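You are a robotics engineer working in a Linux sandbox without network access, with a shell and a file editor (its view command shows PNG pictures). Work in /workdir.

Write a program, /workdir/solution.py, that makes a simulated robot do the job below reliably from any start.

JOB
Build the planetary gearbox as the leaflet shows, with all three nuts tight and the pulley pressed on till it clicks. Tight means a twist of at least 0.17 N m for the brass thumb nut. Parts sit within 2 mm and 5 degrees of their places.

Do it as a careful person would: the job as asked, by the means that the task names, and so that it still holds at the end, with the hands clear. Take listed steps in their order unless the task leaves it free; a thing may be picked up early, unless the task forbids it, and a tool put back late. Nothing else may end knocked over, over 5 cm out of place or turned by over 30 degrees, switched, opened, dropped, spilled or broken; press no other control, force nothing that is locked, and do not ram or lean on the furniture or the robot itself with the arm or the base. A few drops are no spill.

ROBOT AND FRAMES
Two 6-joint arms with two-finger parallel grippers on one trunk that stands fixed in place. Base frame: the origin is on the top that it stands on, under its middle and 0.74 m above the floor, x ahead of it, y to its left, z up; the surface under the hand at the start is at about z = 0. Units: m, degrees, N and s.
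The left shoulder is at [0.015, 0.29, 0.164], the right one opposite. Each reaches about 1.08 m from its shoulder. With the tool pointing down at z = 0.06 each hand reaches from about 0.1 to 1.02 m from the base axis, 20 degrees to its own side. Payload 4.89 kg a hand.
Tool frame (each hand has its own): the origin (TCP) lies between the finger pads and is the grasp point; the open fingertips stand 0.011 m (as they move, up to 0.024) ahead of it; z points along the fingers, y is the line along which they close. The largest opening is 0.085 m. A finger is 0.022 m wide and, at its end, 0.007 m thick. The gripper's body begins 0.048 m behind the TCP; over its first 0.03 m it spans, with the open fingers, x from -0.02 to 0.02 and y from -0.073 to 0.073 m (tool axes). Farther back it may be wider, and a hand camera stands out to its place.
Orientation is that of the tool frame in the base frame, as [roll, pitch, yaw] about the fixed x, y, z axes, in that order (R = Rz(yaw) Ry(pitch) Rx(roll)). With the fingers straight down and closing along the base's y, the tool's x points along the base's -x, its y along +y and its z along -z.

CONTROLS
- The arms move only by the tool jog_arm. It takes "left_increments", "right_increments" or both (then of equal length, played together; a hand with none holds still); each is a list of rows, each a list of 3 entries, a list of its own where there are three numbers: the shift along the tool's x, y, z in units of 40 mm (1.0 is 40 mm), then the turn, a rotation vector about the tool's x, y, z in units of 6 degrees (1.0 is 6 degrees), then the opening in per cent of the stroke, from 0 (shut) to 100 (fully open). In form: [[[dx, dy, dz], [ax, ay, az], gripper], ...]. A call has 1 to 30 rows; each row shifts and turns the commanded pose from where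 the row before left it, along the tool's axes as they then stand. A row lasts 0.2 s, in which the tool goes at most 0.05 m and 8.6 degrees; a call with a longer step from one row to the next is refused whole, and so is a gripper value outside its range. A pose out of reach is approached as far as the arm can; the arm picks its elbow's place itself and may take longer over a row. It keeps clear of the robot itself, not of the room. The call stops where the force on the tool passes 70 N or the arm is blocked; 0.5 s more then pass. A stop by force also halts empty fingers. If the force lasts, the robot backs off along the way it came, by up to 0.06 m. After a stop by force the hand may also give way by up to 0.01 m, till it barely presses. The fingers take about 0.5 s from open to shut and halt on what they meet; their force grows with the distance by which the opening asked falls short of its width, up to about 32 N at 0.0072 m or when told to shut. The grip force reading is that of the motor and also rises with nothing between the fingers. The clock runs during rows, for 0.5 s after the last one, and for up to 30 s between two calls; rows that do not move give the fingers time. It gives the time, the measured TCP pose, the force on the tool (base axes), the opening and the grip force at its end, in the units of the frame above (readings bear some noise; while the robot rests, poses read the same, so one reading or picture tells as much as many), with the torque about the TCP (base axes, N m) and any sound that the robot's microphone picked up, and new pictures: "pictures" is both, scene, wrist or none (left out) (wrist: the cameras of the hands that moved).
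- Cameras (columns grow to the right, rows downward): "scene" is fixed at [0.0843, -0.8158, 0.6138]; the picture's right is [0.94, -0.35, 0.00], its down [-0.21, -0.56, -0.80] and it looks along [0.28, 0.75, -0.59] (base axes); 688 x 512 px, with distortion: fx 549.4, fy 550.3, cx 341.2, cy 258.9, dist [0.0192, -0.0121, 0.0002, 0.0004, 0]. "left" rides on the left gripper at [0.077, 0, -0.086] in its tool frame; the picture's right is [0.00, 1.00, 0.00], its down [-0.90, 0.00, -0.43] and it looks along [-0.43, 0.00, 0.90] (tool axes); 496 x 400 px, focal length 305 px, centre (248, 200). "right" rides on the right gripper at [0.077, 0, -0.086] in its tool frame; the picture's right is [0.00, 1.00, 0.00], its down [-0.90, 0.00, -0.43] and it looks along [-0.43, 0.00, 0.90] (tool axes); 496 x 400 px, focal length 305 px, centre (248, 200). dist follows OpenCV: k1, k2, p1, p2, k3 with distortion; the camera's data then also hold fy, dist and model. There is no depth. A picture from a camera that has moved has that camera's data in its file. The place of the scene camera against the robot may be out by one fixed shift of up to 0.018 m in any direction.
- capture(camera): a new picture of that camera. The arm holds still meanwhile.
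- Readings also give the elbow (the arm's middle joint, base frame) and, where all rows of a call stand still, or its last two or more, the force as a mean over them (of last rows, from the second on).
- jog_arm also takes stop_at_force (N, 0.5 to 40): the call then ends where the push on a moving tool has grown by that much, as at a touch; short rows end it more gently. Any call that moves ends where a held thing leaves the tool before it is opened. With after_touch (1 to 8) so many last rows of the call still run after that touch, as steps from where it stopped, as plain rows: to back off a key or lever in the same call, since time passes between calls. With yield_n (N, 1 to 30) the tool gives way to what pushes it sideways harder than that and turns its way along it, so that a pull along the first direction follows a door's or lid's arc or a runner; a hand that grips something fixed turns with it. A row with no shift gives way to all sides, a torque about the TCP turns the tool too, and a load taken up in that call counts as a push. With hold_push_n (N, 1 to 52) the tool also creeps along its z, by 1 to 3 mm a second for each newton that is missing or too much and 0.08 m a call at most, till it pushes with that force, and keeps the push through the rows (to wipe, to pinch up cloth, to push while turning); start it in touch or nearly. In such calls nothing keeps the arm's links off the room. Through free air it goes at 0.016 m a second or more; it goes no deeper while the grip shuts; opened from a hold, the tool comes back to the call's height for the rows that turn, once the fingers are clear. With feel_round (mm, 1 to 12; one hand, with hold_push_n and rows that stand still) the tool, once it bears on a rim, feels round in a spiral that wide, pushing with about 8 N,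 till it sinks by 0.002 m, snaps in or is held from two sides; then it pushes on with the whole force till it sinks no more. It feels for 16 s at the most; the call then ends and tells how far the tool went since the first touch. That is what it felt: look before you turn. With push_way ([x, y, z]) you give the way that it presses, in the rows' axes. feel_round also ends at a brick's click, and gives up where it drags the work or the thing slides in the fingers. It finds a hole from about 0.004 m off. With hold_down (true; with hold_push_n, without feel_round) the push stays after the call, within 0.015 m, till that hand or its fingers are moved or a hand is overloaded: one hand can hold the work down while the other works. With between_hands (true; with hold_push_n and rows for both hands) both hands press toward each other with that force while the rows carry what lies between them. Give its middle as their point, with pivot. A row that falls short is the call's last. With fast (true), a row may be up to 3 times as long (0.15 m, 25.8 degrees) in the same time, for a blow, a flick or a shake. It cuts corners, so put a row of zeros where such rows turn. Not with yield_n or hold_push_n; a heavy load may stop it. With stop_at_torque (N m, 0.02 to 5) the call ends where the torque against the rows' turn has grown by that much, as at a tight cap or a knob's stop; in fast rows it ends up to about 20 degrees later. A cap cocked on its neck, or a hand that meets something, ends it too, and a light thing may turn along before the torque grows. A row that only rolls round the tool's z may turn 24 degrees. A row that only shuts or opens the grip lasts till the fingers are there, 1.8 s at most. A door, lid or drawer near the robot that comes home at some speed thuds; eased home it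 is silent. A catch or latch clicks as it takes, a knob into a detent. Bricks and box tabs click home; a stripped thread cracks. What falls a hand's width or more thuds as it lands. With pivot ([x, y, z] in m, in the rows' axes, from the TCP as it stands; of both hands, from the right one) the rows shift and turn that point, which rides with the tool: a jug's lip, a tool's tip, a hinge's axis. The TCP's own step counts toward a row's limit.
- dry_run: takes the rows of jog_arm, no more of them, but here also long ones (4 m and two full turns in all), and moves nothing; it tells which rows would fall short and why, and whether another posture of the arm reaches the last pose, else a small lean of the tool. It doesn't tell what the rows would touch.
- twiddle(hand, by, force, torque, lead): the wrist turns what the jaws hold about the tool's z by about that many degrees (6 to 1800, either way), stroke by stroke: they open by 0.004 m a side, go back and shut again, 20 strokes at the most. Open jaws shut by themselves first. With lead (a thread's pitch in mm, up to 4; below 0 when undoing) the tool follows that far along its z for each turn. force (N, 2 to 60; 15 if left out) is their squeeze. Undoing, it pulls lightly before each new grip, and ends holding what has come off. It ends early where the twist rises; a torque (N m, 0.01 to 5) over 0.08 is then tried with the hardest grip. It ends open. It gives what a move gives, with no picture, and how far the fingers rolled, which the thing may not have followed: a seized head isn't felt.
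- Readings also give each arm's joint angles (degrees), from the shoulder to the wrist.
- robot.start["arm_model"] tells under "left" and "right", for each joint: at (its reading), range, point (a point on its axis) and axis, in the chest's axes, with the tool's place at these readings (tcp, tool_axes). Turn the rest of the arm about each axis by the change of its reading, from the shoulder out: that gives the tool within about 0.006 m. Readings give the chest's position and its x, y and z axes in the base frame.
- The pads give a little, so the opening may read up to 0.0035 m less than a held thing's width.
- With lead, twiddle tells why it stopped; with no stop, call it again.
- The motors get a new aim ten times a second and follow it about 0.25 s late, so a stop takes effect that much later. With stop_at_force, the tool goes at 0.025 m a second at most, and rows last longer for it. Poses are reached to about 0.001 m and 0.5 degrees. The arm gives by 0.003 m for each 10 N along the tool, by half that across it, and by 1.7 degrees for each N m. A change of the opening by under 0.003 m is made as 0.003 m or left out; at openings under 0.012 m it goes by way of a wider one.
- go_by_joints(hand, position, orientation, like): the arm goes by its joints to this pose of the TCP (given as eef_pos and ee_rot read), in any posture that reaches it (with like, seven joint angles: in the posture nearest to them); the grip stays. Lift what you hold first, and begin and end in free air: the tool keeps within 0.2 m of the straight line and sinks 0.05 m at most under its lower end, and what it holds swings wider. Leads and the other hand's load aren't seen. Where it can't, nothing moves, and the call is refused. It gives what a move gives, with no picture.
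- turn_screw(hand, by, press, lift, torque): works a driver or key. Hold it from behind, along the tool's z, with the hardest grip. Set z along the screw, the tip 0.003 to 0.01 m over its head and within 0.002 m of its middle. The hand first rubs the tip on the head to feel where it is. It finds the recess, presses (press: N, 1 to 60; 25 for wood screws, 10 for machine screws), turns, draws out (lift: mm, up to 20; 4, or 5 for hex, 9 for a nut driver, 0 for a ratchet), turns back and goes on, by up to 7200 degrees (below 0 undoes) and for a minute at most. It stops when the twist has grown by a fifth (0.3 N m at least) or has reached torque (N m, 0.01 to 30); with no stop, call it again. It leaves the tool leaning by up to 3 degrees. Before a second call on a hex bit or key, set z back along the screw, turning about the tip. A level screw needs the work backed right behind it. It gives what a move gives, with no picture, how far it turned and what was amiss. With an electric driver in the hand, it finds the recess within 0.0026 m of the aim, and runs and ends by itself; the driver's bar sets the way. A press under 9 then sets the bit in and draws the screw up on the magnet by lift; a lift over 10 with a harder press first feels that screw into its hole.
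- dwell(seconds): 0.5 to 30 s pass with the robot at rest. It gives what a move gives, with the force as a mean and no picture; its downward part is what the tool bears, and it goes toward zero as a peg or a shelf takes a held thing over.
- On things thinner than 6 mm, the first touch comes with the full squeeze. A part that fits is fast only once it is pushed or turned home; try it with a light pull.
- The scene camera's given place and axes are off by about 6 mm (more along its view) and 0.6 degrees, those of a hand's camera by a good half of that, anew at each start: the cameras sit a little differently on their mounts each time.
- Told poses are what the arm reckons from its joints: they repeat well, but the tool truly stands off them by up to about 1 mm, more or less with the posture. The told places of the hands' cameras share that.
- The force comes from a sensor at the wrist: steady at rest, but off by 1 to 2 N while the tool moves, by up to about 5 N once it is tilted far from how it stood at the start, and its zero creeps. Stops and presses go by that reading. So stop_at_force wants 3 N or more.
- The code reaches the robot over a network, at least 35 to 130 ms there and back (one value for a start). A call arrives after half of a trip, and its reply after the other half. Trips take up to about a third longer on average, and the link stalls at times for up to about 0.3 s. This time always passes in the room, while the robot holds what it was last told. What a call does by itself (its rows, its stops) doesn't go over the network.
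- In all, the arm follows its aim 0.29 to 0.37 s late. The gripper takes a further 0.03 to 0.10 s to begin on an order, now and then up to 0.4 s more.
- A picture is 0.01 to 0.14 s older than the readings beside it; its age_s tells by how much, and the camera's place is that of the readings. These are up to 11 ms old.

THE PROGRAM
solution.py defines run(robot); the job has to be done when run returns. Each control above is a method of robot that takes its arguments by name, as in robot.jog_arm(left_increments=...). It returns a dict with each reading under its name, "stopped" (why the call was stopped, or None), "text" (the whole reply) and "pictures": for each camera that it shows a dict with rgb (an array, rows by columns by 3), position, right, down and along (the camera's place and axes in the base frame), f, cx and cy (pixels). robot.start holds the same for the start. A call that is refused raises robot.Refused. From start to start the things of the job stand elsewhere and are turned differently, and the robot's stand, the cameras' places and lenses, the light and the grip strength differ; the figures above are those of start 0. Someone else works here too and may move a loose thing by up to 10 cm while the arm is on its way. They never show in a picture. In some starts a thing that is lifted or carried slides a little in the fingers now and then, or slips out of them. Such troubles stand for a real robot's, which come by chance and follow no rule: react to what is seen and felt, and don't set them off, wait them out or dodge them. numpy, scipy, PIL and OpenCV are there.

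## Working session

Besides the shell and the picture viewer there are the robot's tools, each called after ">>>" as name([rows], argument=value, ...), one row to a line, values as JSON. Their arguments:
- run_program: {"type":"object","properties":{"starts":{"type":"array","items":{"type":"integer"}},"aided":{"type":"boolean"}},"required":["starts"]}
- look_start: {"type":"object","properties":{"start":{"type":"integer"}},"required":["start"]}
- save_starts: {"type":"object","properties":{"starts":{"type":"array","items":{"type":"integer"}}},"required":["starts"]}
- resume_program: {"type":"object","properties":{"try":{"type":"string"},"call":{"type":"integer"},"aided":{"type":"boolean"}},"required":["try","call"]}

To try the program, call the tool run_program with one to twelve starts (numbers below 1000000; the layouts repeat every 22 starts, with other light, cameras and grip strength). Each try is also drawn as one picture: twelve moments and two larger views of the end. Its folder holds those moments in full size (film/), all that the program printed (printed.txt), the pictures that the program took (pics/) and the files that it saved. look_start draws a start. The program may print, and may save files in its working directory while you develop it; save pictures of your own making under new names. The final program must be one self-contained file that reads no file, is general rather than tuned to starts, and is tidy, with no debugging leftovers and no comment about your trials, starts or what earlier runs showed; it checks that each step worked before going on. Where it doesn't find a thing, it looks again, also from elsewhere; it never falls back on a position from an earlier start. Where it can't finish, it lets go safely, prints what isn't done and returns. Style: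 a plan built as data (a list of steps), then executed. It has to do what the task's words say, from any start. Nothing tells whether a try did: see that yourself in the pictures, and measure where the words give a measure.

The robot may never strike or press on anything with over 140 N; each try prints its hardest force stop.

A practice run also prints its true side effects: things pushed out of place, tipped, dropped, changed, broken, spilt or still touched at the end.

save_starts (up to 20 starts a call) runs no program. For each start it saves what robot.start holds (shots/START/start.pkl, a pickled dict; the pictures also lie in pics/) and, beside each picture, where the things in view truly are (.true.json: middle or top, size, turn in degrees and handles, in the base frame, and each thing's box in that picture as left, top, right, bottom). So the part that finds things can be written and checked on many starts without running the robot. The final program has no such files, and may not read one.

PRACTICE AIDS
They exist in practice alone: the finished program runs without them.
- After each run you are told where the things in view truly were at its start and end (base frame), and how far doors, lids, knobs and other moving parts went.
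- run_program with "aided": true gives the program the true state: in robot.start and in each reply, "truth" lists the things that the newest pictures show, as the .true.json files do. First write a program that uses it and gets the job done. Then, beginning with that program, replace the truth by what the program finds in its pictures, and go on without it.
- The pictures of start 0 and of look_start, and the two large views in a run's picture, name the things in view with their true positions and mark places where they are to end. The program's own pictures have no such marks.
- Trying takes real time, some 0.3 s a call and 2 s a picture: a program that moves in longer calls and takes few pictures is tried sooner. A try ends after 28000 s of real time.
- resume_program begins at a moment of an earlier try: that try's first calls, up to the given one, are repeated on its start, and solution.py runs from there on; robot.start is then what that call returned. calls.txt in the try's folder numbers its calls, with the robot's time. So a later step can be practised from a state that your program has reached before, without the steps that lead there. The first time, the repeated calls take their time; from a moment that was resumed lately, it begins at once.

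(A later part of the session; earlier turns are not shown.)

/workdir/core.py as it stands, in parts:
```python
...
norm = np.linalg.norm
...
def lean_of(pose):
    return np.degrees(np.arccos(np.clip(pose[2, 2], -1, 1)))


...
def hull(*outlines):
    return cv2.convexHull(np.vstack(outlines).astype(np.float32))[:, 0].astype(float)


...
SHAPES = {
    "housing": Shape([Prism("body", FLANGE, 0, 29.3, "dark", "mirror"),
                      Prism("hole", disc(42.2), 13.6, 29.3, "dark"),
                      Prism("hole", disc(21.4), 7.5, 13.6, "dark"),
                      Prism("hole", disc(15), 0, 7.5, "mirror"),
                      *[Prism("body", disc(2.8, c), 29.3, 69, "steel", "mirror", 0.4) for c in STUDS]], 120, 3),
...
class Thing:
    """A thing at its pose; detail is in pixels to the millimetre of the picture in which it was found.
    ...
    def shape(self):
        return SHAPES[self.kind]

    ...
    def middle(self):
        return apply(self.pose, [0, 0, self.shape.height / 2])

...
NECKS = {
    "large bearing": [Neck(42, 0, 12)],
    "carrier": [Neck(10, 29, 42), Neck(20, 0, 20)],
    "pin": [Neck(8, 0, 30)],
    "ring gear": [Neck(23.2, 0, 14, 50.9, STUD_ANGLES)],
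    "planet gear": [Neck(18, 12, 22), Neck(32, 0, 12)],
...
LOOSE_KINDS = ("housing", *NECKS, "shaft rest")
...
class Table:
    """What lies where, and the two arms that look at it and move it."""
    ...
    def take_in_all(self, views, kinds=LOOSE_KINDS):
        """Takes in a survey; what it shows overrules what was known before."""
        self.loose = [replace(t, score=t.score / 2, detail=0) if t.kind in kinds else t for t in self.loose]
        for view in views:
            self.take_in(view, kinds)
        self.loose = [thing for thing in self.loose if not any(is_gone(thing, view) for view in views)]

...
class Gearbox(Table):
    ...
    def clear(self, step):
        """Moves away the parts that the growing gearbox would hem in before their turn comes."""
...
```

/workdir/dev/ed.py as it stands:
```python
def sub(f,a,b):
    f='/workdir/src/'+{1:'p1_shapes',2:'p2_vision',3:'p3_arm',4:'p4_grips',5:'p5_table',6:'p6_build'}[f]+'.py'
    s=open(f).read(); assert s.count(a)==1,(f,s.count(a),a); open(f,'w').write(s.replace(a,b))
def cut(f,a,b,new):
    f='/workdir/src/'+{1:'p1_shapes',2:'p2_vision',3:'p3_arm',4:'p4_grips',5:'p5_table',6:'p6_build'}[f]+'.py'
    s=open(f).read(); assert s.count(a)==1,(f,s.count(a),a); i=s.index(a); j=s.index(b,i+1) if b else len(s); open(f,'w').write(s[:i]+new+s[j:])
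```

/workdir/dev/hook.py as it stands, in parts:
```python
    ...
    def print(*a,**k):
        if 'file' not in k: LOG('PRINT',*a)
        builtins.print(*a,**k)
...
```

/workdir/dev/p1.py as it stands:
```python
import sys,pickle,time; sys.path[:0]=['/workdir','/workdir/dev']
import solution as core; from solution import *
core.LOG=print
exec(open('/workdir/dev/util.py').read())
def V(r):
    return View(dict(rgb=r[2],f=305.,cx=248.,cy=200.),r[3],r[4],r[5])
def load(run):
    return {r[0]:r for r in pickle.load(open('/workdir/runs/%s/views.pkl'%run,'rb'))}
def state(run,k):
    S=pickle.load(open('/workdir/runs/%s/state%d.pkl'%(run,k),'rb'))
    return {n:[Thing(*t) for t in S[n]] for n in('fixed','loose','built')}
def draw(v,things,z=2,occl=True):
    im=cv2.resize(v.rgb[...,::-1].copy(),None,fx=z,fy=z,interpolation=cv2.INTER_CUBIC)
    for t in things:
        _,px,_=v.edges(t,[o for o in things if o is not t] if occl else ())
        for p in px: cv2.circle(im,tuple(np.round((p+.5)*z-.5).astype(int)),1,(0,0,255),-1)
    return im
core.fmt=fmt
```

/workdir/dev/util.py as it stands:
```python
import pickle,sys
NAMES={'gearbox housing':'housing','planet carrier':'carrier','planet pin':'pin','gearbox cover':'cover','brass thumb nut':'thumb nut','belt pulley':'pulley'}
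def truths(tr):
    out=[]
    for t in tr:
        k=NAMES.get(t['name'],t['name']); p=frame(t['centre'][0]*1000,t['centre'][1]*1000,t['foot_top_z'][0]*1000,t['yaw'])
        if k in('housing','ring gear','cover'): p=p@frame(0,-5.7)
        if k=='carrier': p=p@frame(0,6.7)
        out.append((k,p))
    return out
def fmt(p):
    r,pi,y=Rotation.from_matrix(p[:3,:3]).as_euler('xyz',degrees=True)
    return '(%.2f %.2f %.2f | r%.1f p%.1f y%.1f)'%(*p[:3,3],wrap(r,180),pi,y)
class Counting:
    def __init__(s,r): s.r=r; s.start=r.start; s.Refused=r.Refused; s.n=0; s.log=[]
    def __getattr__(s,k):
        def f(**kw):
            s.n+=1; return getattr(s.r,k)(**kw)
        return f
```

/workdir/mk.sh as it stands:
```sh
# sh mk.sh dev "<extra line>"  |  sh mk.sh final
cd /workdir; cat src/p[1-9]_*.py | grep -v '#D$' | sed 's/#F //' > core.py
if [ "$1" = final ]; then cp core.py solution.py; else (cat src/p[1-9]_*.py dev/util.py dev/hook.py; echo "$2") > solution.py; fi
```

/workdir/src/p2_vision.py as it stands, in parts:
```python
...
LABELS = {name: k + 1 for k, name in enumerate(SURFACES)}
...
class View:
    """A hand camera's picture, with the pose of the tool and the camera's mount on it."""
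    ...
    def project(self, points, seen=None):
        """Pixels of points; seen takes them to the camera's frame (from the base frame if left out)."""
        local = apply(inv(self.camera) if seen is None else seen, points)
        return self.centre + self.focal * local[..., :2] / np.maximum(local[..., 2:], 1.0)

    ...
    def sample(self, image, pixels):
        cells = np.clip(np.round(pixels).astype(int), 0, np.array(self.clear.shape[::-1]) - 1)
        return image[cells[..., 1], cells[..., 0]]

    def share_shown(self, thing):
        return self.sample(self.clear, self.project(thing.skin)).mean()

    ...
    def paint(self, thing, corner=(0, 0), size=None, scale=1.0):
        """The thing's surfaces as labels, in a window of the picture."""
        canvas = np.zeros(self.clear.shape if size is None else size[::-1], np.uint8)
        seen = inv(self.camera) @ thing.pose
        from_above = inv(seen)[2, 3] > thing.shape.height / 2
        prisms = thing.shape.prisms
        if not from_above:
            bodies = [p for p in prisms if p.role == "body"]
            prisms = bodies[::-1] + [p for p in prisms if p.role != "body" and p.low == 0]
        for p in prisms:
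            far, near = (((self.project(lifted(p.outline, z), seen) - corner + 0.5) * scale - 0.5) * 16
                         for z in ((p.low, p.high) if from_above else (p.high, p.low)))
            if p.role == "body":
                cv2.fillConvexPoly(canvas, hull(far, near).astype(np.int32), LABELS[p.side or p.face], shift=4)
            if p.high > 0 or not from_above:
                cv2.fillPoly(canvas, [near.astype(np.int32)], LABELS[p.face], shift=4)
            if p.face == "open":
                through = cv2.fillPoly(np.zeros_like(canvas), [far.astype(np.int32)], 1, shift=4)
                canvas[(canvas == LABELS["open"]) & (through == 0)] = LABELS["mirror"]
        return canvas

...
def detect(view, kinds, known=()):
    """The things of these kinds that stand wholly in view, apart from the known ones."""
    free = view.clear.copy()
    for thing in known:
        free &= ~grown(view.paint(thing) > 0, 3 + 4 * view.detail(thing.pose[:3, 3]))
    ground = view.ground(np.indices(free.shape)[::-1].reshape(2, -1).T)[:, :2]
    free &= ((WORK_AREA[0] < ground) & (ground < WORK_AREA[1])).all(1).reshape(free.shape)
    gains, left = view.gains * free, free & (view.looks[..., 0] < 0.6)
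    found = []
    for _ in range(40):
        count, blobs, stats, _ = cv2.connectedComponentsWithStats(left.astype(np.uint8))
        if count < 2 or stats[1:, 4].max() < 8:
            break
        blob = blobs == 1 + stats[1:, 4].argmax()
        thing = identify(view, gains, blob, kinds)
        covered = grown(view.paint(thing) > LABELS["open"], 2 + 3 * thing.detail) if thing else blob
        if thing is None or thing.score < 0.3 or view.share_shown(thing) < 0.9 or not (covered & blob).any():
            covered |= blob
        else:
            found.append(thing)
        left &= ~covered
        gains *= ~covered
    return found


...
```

View /workdir/v/a.png

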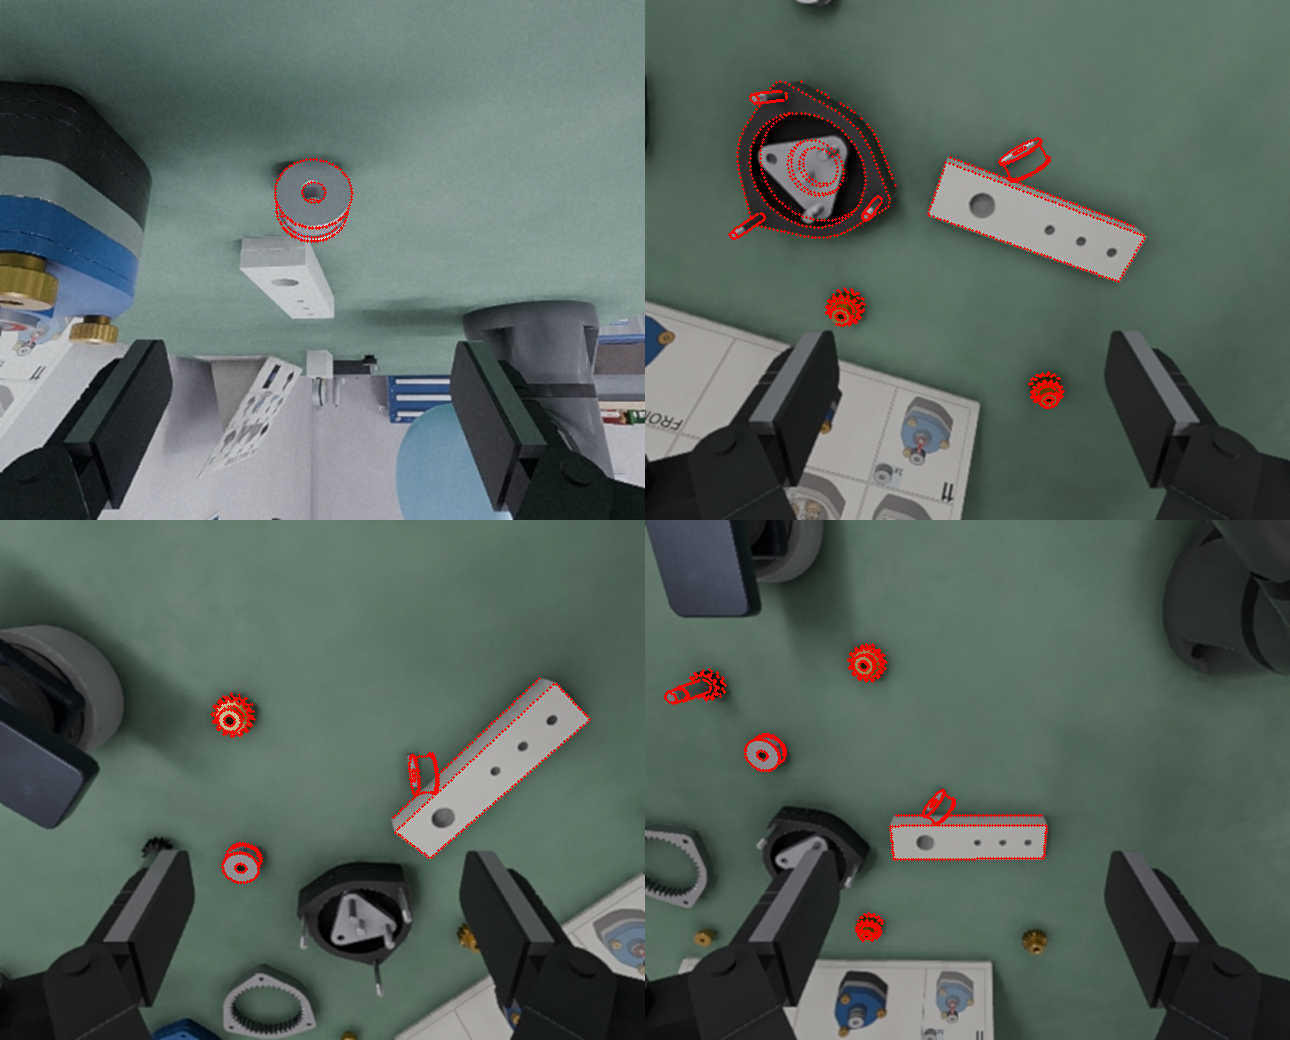

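```bash
cd /workdir; cat > /tmp/e.py <<'E'
from ed import *
sub(2,'''        """The thing's surfaces as labels, in a window of the picture."""''','''        """The thing's surfaces as labels, in a window of the picture; only steep sides mirror the mat."""''')
sub(2,'''        prisms = thing.shape.prisms
        if not from_above''','''        prisms, steep = thing.shape.prisms, abs(thing.pose[2, 2]) > 0.5
        if not from_above''')
sub(2,'''hull(far, near).astype(np.int32), LABELS[p.side or p.face], shift=4)''','''np.int32(hull(far, near)), LABELS[steep and p.side or p.face], shift=4)''')
E
PYTHONPATH=dev python3 /tmp/e.py; sh mk.sh dev ""; cat > dev/fallen.py <<'E'
# every logged view (aided runs) of a part that lies toppled on the table: is it found?
import sys,glob,os; sys.path.insert(0,'/workdir/dev')
from p1 import *
from collections import defaultdict
core.LOG=lambda *a:0
R=defaultdict(list)
for run in sorted(glob.glob('/workdir/runs/0[2-9]*')):
    if not os.path.exists(run+'/views.pkl') or (sys.argv[1:] and not any(a in run for a in sys.argv[1:])): continue
    sts=sorted((pickle.load(open(f,'rb')) for f in glob.glob(run+'/state*.pkl')),key=lambda s:s['n'])
    for n,r in load(os.path.basename(run)).items():
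        for q in r[6] or []:
            kind=NAMES.get(q['name'],q['name'])
            if kind in NECKS and q['foot_top_z'][0]<.002 and 35<q['tilt']<150 and kind not in('cover','ring gear'):
                key=(os.path.basename(run),kind,q['tilt'])
                v=V(r); c=np.array(q['centre'])*1000; px=v.project(c).astype(int)
                if not(45<px[0]<450 and 45<px[1]<355) or len(R[key])>=10 or not v.sample(v.clear,px): continue
                S=[s for s in sts if s['n']<=n] or sts[:1]; S=S[-1]
                try: known=[Thing(*t) for k in('fixed','built') for t in S[k]]
                except Exception: known=[]
                known=[t for t in known if t.kind in SHAPES]
                f=[t for t in detect(v,LOOSE_KINDS,known) if norm(t.middle-c)<22]
                ok=[t for t in f if t.kind==kind and abs(lean_of(t.pose)-q['tilt'])<8]
                R[key].append('%.2f'%ok[0].score if ok else ('%s%d'%(f[0].kind[:6],lean_of(f[0].pose)) if f else '-'))
for k in R: print(k,*R[k])
E
time python3 dev/fallen.py
```

```text
('020_start7', 'pin', 90) 0.51 0.44 0.59 0.58 0.48 0.60 0.61
('021_start201', 'carrier', 57) carrie142 0.62 - 0.57 - - -
('028_start441', 'carrier', 43) - - - - -
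('028_start441', 'planet gear', 90) 0.44 0.60
('028_start442', 'thumb nut', 90) 0.59 0.55 0.68
('028_start442', 'thumb nut', 43) - 0.52
('028_start455', 'sun gear', 101) 0.44 0.39 0.42 0.40 0.40 0.43
('028_start456', 'planet gear', 90) - 0.52
('030_start685', 'carrier', 57) 0.38 0.67 - 0.70 - - - - 0.60 -
('030_start685', 'large bearing', 90) - - 0.77 - - 0.60 - 0.71 pulley89 -
('030_start685', 'planet gear', 125) 0.42 0.44 0.47 0.45 0.38 0.44 0.48 0.33 0.38 0.46
('030_start689', 'planet gear', 90) 0.47 0.51 0.59
('030_start690', 'thumb nut', 90) 0.69 0.69 thumb 0 0.42 0.44 0.68
('030_start692', 'carrier', 57) 0.69 - 0.60
('030_start698', 'thumb nut', 43) 0.61 0.60 0.62 0.46
('030_start699', 'carrier', 145) 0.62 0.39 0.65 0.63 0.63 0.64 0.64 0.64 0.65 carrie0
('032_start698', 'pulley', 90) -
real	2m25.553s
user	2m27.339s
sys	0m3.563s
```

```bash
cd /workdir; cat > /tmp/a.py <<'E'
import sys,glob,os; sys.path.insert(0,'/workdir/dev')
from p1 import *
core.LOG=lambda *a:0
_id=core.identify; T=[]
def ident(view,gains,blob,kinds):
    t=_id(view,gains,blob,kinds); T.append((blob,t)); return t
core.identify=ident
ims=[]
for run,kind in (('021_start201','carrier'),('030_start685','carrier'),('030_start692','carrier'),('032_start698','pulley')):
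    sts=sorted((pickle.load(open(f,'rb')) for f in glob.glob('runs/'+run+'/state*.pkl')),key=lambda s:s['n']); cnt=0
    for n,r in load(run).items():
        for q in r[6] or []:
            if NAMES.get(q['name'],q['name'])==kind and q['foot_top_z'][0]<.002 and 35<q['tilt']<150:
                v=V(r); c=np.array(q['centre'])*1000; px=v.project(c).astype(int)
                if not(45<px[0]<450 and 45<px[1]<355) or cnt>=10 or not v.sample(v.clear,px): continue
                cnt+=1; S=([s for s in sts if s['n']<=n] or sts[:1])[-1]; known=[Thing(*t) for k in('fixed','built') for t in S[k]]; T.clear()
                f=[t for t in core.detect(v,LOOSE_KINDS,known) if norm(t.middle-c)<22]
                if [t for t in f if t.kind==kind and abs(lean_of(t.pose)-q['tilt'])<8]: continue
                tt=[t for b,t in T if t and b[px[1]-8:px[1]+8,px[0]-8:px[0]+8].any()]
                print(run,n,[(t.kind,round(lean_of(t.pose)),round(t.score,2),round(v.share_shown(t),2)) for t in tt])
                im=np.pad(draw(v,tt,1.5,False),((120,120),(120,120),(0,0))); x,y=(px*1.5).astype(int); ims.append(im[y:y+240,x:x+240].copy()); cv2.putText(ims[-1],run[-3:]+' %d'%n,(2,14),0,.5,(0,255,255),1)
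while len(ims)%6: ims.append(ims[0]*0)
cv2.imwrite('v/a.png',np.vstack([np.hstack(ims[i:i+6]) for i in range(0,len(ims),6)]))
E
python3 /tmp/a.py
```

```text
021_start201 5 [('carrier', 143, np.float64(0.42), np.float64(1.0))]
021_start201 7 [('shaft rest', 0, np.float64(0.74), np.float64(0.56))]
021_start201 16 [('carrier', 143, np.float64(0.25), np.float64(0.77))]
021_start201 21 [('carrier', 57, np.float64(0.48), np.float64(0.74))]
021_start201 23 [('shaft rest', 0, np.float64(0.19), np.float64(0.63))]
030_start685 7 [('shaft rest', 0, np.float64(0.78), np.float64(0.62))]
030_start685 16 [('pulley', 0, np.float64(0.29), np.float64(0.96))]
030_start685 21 [('carrier', 57, np.float64(0.47), np.float64(0.71))]
030_start685 36 [('shaft rest', 0, np.float64(0.69), np.float64(0.34))]
030_start685 52 [('shaft rest', 0, np.float64(0.76), np.float64(0.38))]
030_start685 57 [('shaft rest', 0, np.float64(0.76), np.float64(0.84))]
030_start692 81 [('carrier', 57, np.float64(0.65), np.float64(0.81))]
032_start698 485 [('carrier', 143, np.float64(0.2), np.float64(1.0))]
```

View /workdir/v/a.png

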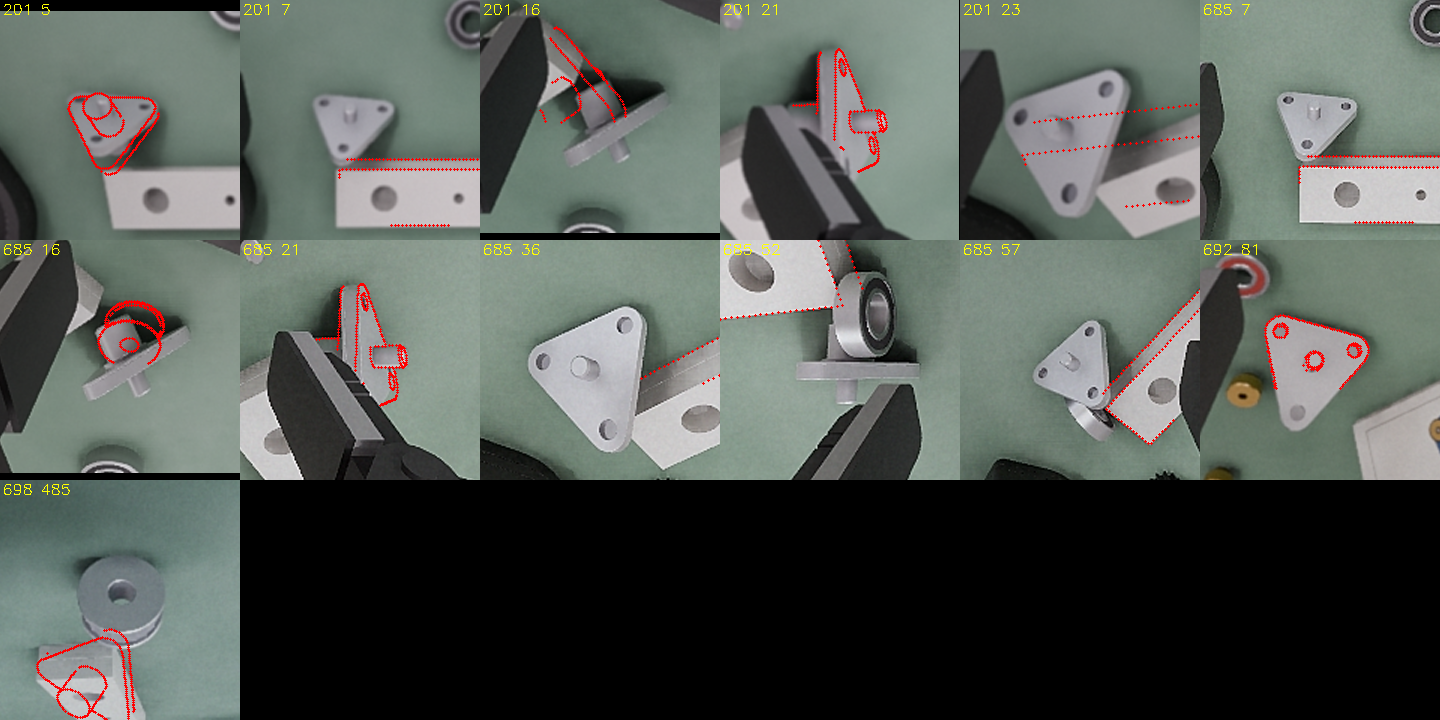

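```bash
cd /workdir; cat dev/lay.py | head -30; nproc; cat > dev/survey.py <<'E'
# first surveys of logged runs against the true layouts: missing and phantom things
import sys,glob,os; sys.path.insert(0,'/workdir/dev')
from p1 import *
from multiprocessing import Pool
core.LOG=lambda *a:0
def one(run):
    S=pickle.load(open(run+'/state1.pkl','rb')); D=load(os.path.basename(run)); t0=time.process_time()
    recs=[r for n,r in sorted(D.items())][:8]
    T=Table.__new__(Table); T.fixed=[Thing(*t) for t in S['fixed']]; T.loose=[]; T.built=[]
    T.take_in_all([View(dict(rgb=r[2],f=305.,cx=248.,cy=200.),r[3],S[r[1]][0],r[5]) for r in recs])
    return os.path.basename(run),[(t.kind,t.middle.round(),round(lean_of(t.pose)),round(t.score,2)) for t in T.loose],time.process_time()-t0
if __name__=='__main__':
    runs=[r for r in sorted(glob.glob('/workdir/runs/029*')+glob.glob('/workdir/runs/03[01]*')) if os.path.exists(r+'/state1.pkl') and os.path.exists(r+'/views.pkl')]
    with Pool(2) as p: out=p.map(one,runs)
    pickle.dump(out,open(sys.argv[1],'wb'))
    from collections import Counter
    want=Counter({k:3 if k in('pin','planet gear','thumb nut') else 1 for k in LOOSE_KINDS})
    for run,L,t in out:
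        have=Counter(x[0] for x in L); print(run,'%.0fs'%t,'missing',dict(want-have),'extra',dict(have-want),[(x[0],x[2],x[3]) for x in L if x[2]>5 or x[3]<.4])
E
time python3 dev/survey.py /tmp/s0.pkl
```

```text
# merges the true start places of every layout -> layouts.pkl
from p1 import *
import json,glob,os,re
LAY={n:[] for n in range(22)}
def add(n,tr):
    for t in tr or []:
        k=NAMES.get(t['name'],t['name'])
        if not any(q['k']==k and norm(np.array(q['centre'])-t['centre'])<0.012 for q in LAY[n]): LAY[n].append(dict(t,k=k))
for d in glob.glob('/workdir/shots/*'):
    for f in glob.glob(d+'/pics/*.true.json'):
        tr=json.load(open(f)); add(int(os.path.basename(d))%22,tr['things'] if isinstance(tr,dict) else tr)
for f in glob.glob('/workdir/runs/012_start*/survey.pkl'):
    n=int(re.search(r'start(\d+)',f).group(1))%22; D,t0=pickle.load(open(f,'rb'))
    for r in D: add(n,r[5])
    add(n,t0)
for f in glob.glob('/workdir/runs/0[1-9]*_start*/state0.pkl'):
    n=int(re.search(r'start(\d+)',f).group(1))%22; n0=pickle.load(open(f,'rb'))['n']
    if os.path.exists(f.replace('state0','views')):
        for r in pickle.load(open(f.replace('state0','views'),'rb')):
            if isinstance(r[0],int) and r[0]<=n0: add(n,r[6])
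pickle.dump(LAY,open('layouts.pkl','wb'))
want={'housing':1,'large bearing':1,'carrier':1,'pin':3,'ring gear':1,'planet gear':3,'sun gear':1,'cover':1,'thumb nut':3,'small bearing':1,'pulley':1}
ab={'housing':'H','large bearing':'LB','carrier':'C','pin':'p','ring gear':'R','planet gear':'G','sun gear':'S','cover':'V','thumb nut':'n','small bearing':'sb','pulley':'P'}
for n in LAY:
    print(n,' '.join('%s%d,%d%s'%(ab[k],t['centre'][0]*1000,t['centre'][1]*1000,'!' if t['tilt']>5 else '') for k in want for t in LAY[n] if t['k']==k),'MISS',[k for k in want if sum(t['k']==k for t in LAY[n])!=want[k]],{t['k'] for t in LAY[n]}-set(want))
2
029_start660 14s missing {} extra {} []
029_start661 16s missing {} extra {} []
029_start662 18s missing {} extra {} []
029_start666 16s missing {} extra {'thumb nut': 1} [('thumb nut', 44, np.float64(0.46))]
029_start674 17s missing {} extra {} []
029_start675 16s missing {} extra {} []
029_start678 16s missing {} extra {} []
029_start679 15s missing {} extra {'thumb nut': 1} [('thumb nut', 44, np.float64(0.38))]
029_start680 15s missing {} extra {'thumb nut': 1} [('thumb nut', 0, np.float64(0.38))]
030_start685 17s missing {} extra {} [('carrier', 57, np.float64(0.67))]
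030_start687 16s missing {} extra {} []
030_start689 16s missing {} extra {} []
030_start690 16s missing {} extra {} []
030_start691 17s missing {} extra {} []
030_start692 16s missing {} extra {} []
030_start698 16s missing {} extra {} []
030_start699 18s missing {} extra {} []
031_start707 17s missing {} extra {} [('carrier', 57, np.float64(0.65))]
031_start708 17s missing {} extra {} []
031_start709 16s missing {} extra {} [('planet gear', 0, np.float64(0.36))]
031_start711 17s missing {} extra {} []
031_start712 16s missing {} extra {} []
031_start713 17s missing {} extra {} []
031_start716 14s missing {'large bearing': 1} extra {} []
031_start720 13s missing {} extra {} []
031_start721 17s missing {} extra {} []
031_start725 14s missing {} extra {'thumb nut': 1} [('thumb nut', 44, np.float64(0.42))]
real	4m0.604s
user	7m10.428s
sys	0m1.265s
```

```bash
cd /workdir; cat > /tmp/e.py <<'E'
from ed import *
sub(2,'''        if thing is None or thing.score < 0.3 or view.share_shown(thing) < 0.9 or not (covered & blob).any():
            covered |= blob
        else:
            found.append(thing)
''','''        whole = thing and view.share_shown(thing) >= 0.9
        if thing is None or thing.score < (0.3 if whole else 0.6) or not (covered & blob).any():
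            covered |= blob
        elif whole:
            found.append(thing)
''')
E
PYTHONPATH=dev python3 /tmp/e.py; sh mk.sh dev ""; time python3 dev/survey.py /tmp/s1.pkl | grep -v "missing {} extra {} \[\]"; python3 dev/fallen.py 201 685 692 698; python3 - <<'E'
import pickle
for run,L,t in pickle.load(open('/tmp/s1.pkl','rb')):
    if sum(x[0]=='thumb nut' for x in L)>3: print(run,[x[1:] for x in L if x[0]=='thumb nut' and x[3]<.5])
E
```

```text
029_start666 16s missing {} extra {'thumb nut': 1} [('thumb nut', 44, np.float64(0.46))]
029_start679 14s missing {} extra {'thumb nut': 1} [('thumb nut', 44, np.float64(0.38))]
029_start680 14s missing {} extra {'thumb nut': 1} [('thumb nut', 0, np.float64(0.38))]
030_start685 15s missing {} extra {} [('carrier', 57, np.float64(0.67))]
031_start707 15s missing {} extra {} [('carrier', 57, np.float64(0.65))]
031_start709 14s missing {} extra {} [('planet gear', 0, np.float64(0.36))]
031_start716 13s missing {'large bearing': 1} extra {} []
031_start725 13s missing {} extra {'thumb nut': 1} [('thumb nut', 44, np.float64(0.42))]
('021_start201', 'carrier', 57) carrie142 0.62 0.65 0.57 - - -
('030_start685', 'carrier', 57) 0.38 0.67 0.64 0.70 - - - - 0.60 0.61
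('030_start685', 'large bearing', 90) - - 0.77 0.35 - 0.60 pulley90 0.71 pulley89 -
('030_start685', 'planet gear', 125) 0.42 0.44 0.47 0.45 0.38 0.44 0.48 0.33 0.38 0.46
('030_start692', 'carrier', 57) 0.69 - 0.60
('030_start698', 'thumb nut', 43) 0.61 0.60 0.62 0.46
('032_start698', 'pulley', 90) -
029_start666 [(array([ 632., -495.,    9.]), 44, np.float64(0.46))]
029_start679 [(array([ 629., -546.,    9.]), 44, np.float64(0.38))]
029_start680 [(array([ 633., -550.,    7.]), 0, np.float64(0.38))]
031_start725 [(array([ 631., -445.,    9.]), 44, np.float64(0.42))]
real	3m40.233s
user	6m43.307s
sys	0m1.032s
```

```bash
cd /workdir && ls && cat mk.sh && wc -l src/* && grep -n "WORK_AREA" src/*.py && ls runs | tail -5
```

```text
core.py
dev
mk.sh
montage.py
pics
runs
shots
solution.py
src
start0
v
# sh mk.sh dev "<extra line>"  |  sh mk.sh final
cd /workdir; cat src/p[1-9]_*.py | grep -v '#D$' | sed 's/#F //' > core.py
if [ "$1" = final ]; then cp core.py solution.py; else (cat src/p[1-9]_*.py dev/util.py dev/hook.py; echo "$2") > solution.py; fi
  307 src/p1_shapes.py
  490 src/p2_vision.py
  193 src/p3_arm.py
  131 src/p4_grips.py
  347 src/p5_table.py
  429 src/p6_build.py
 1897 total
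src/p2_vision.py:231:WORK_AREA = np.array([(-60, -560), (650, 560)])
src/p2_vision.py:328:    free &= ((WORK_AREA[0] < ground) & (ground < WORK_AREA[1])).all(1).reshape(free.shape)
031_start716
031_start720
031_start721
031_start725
032_start698
```

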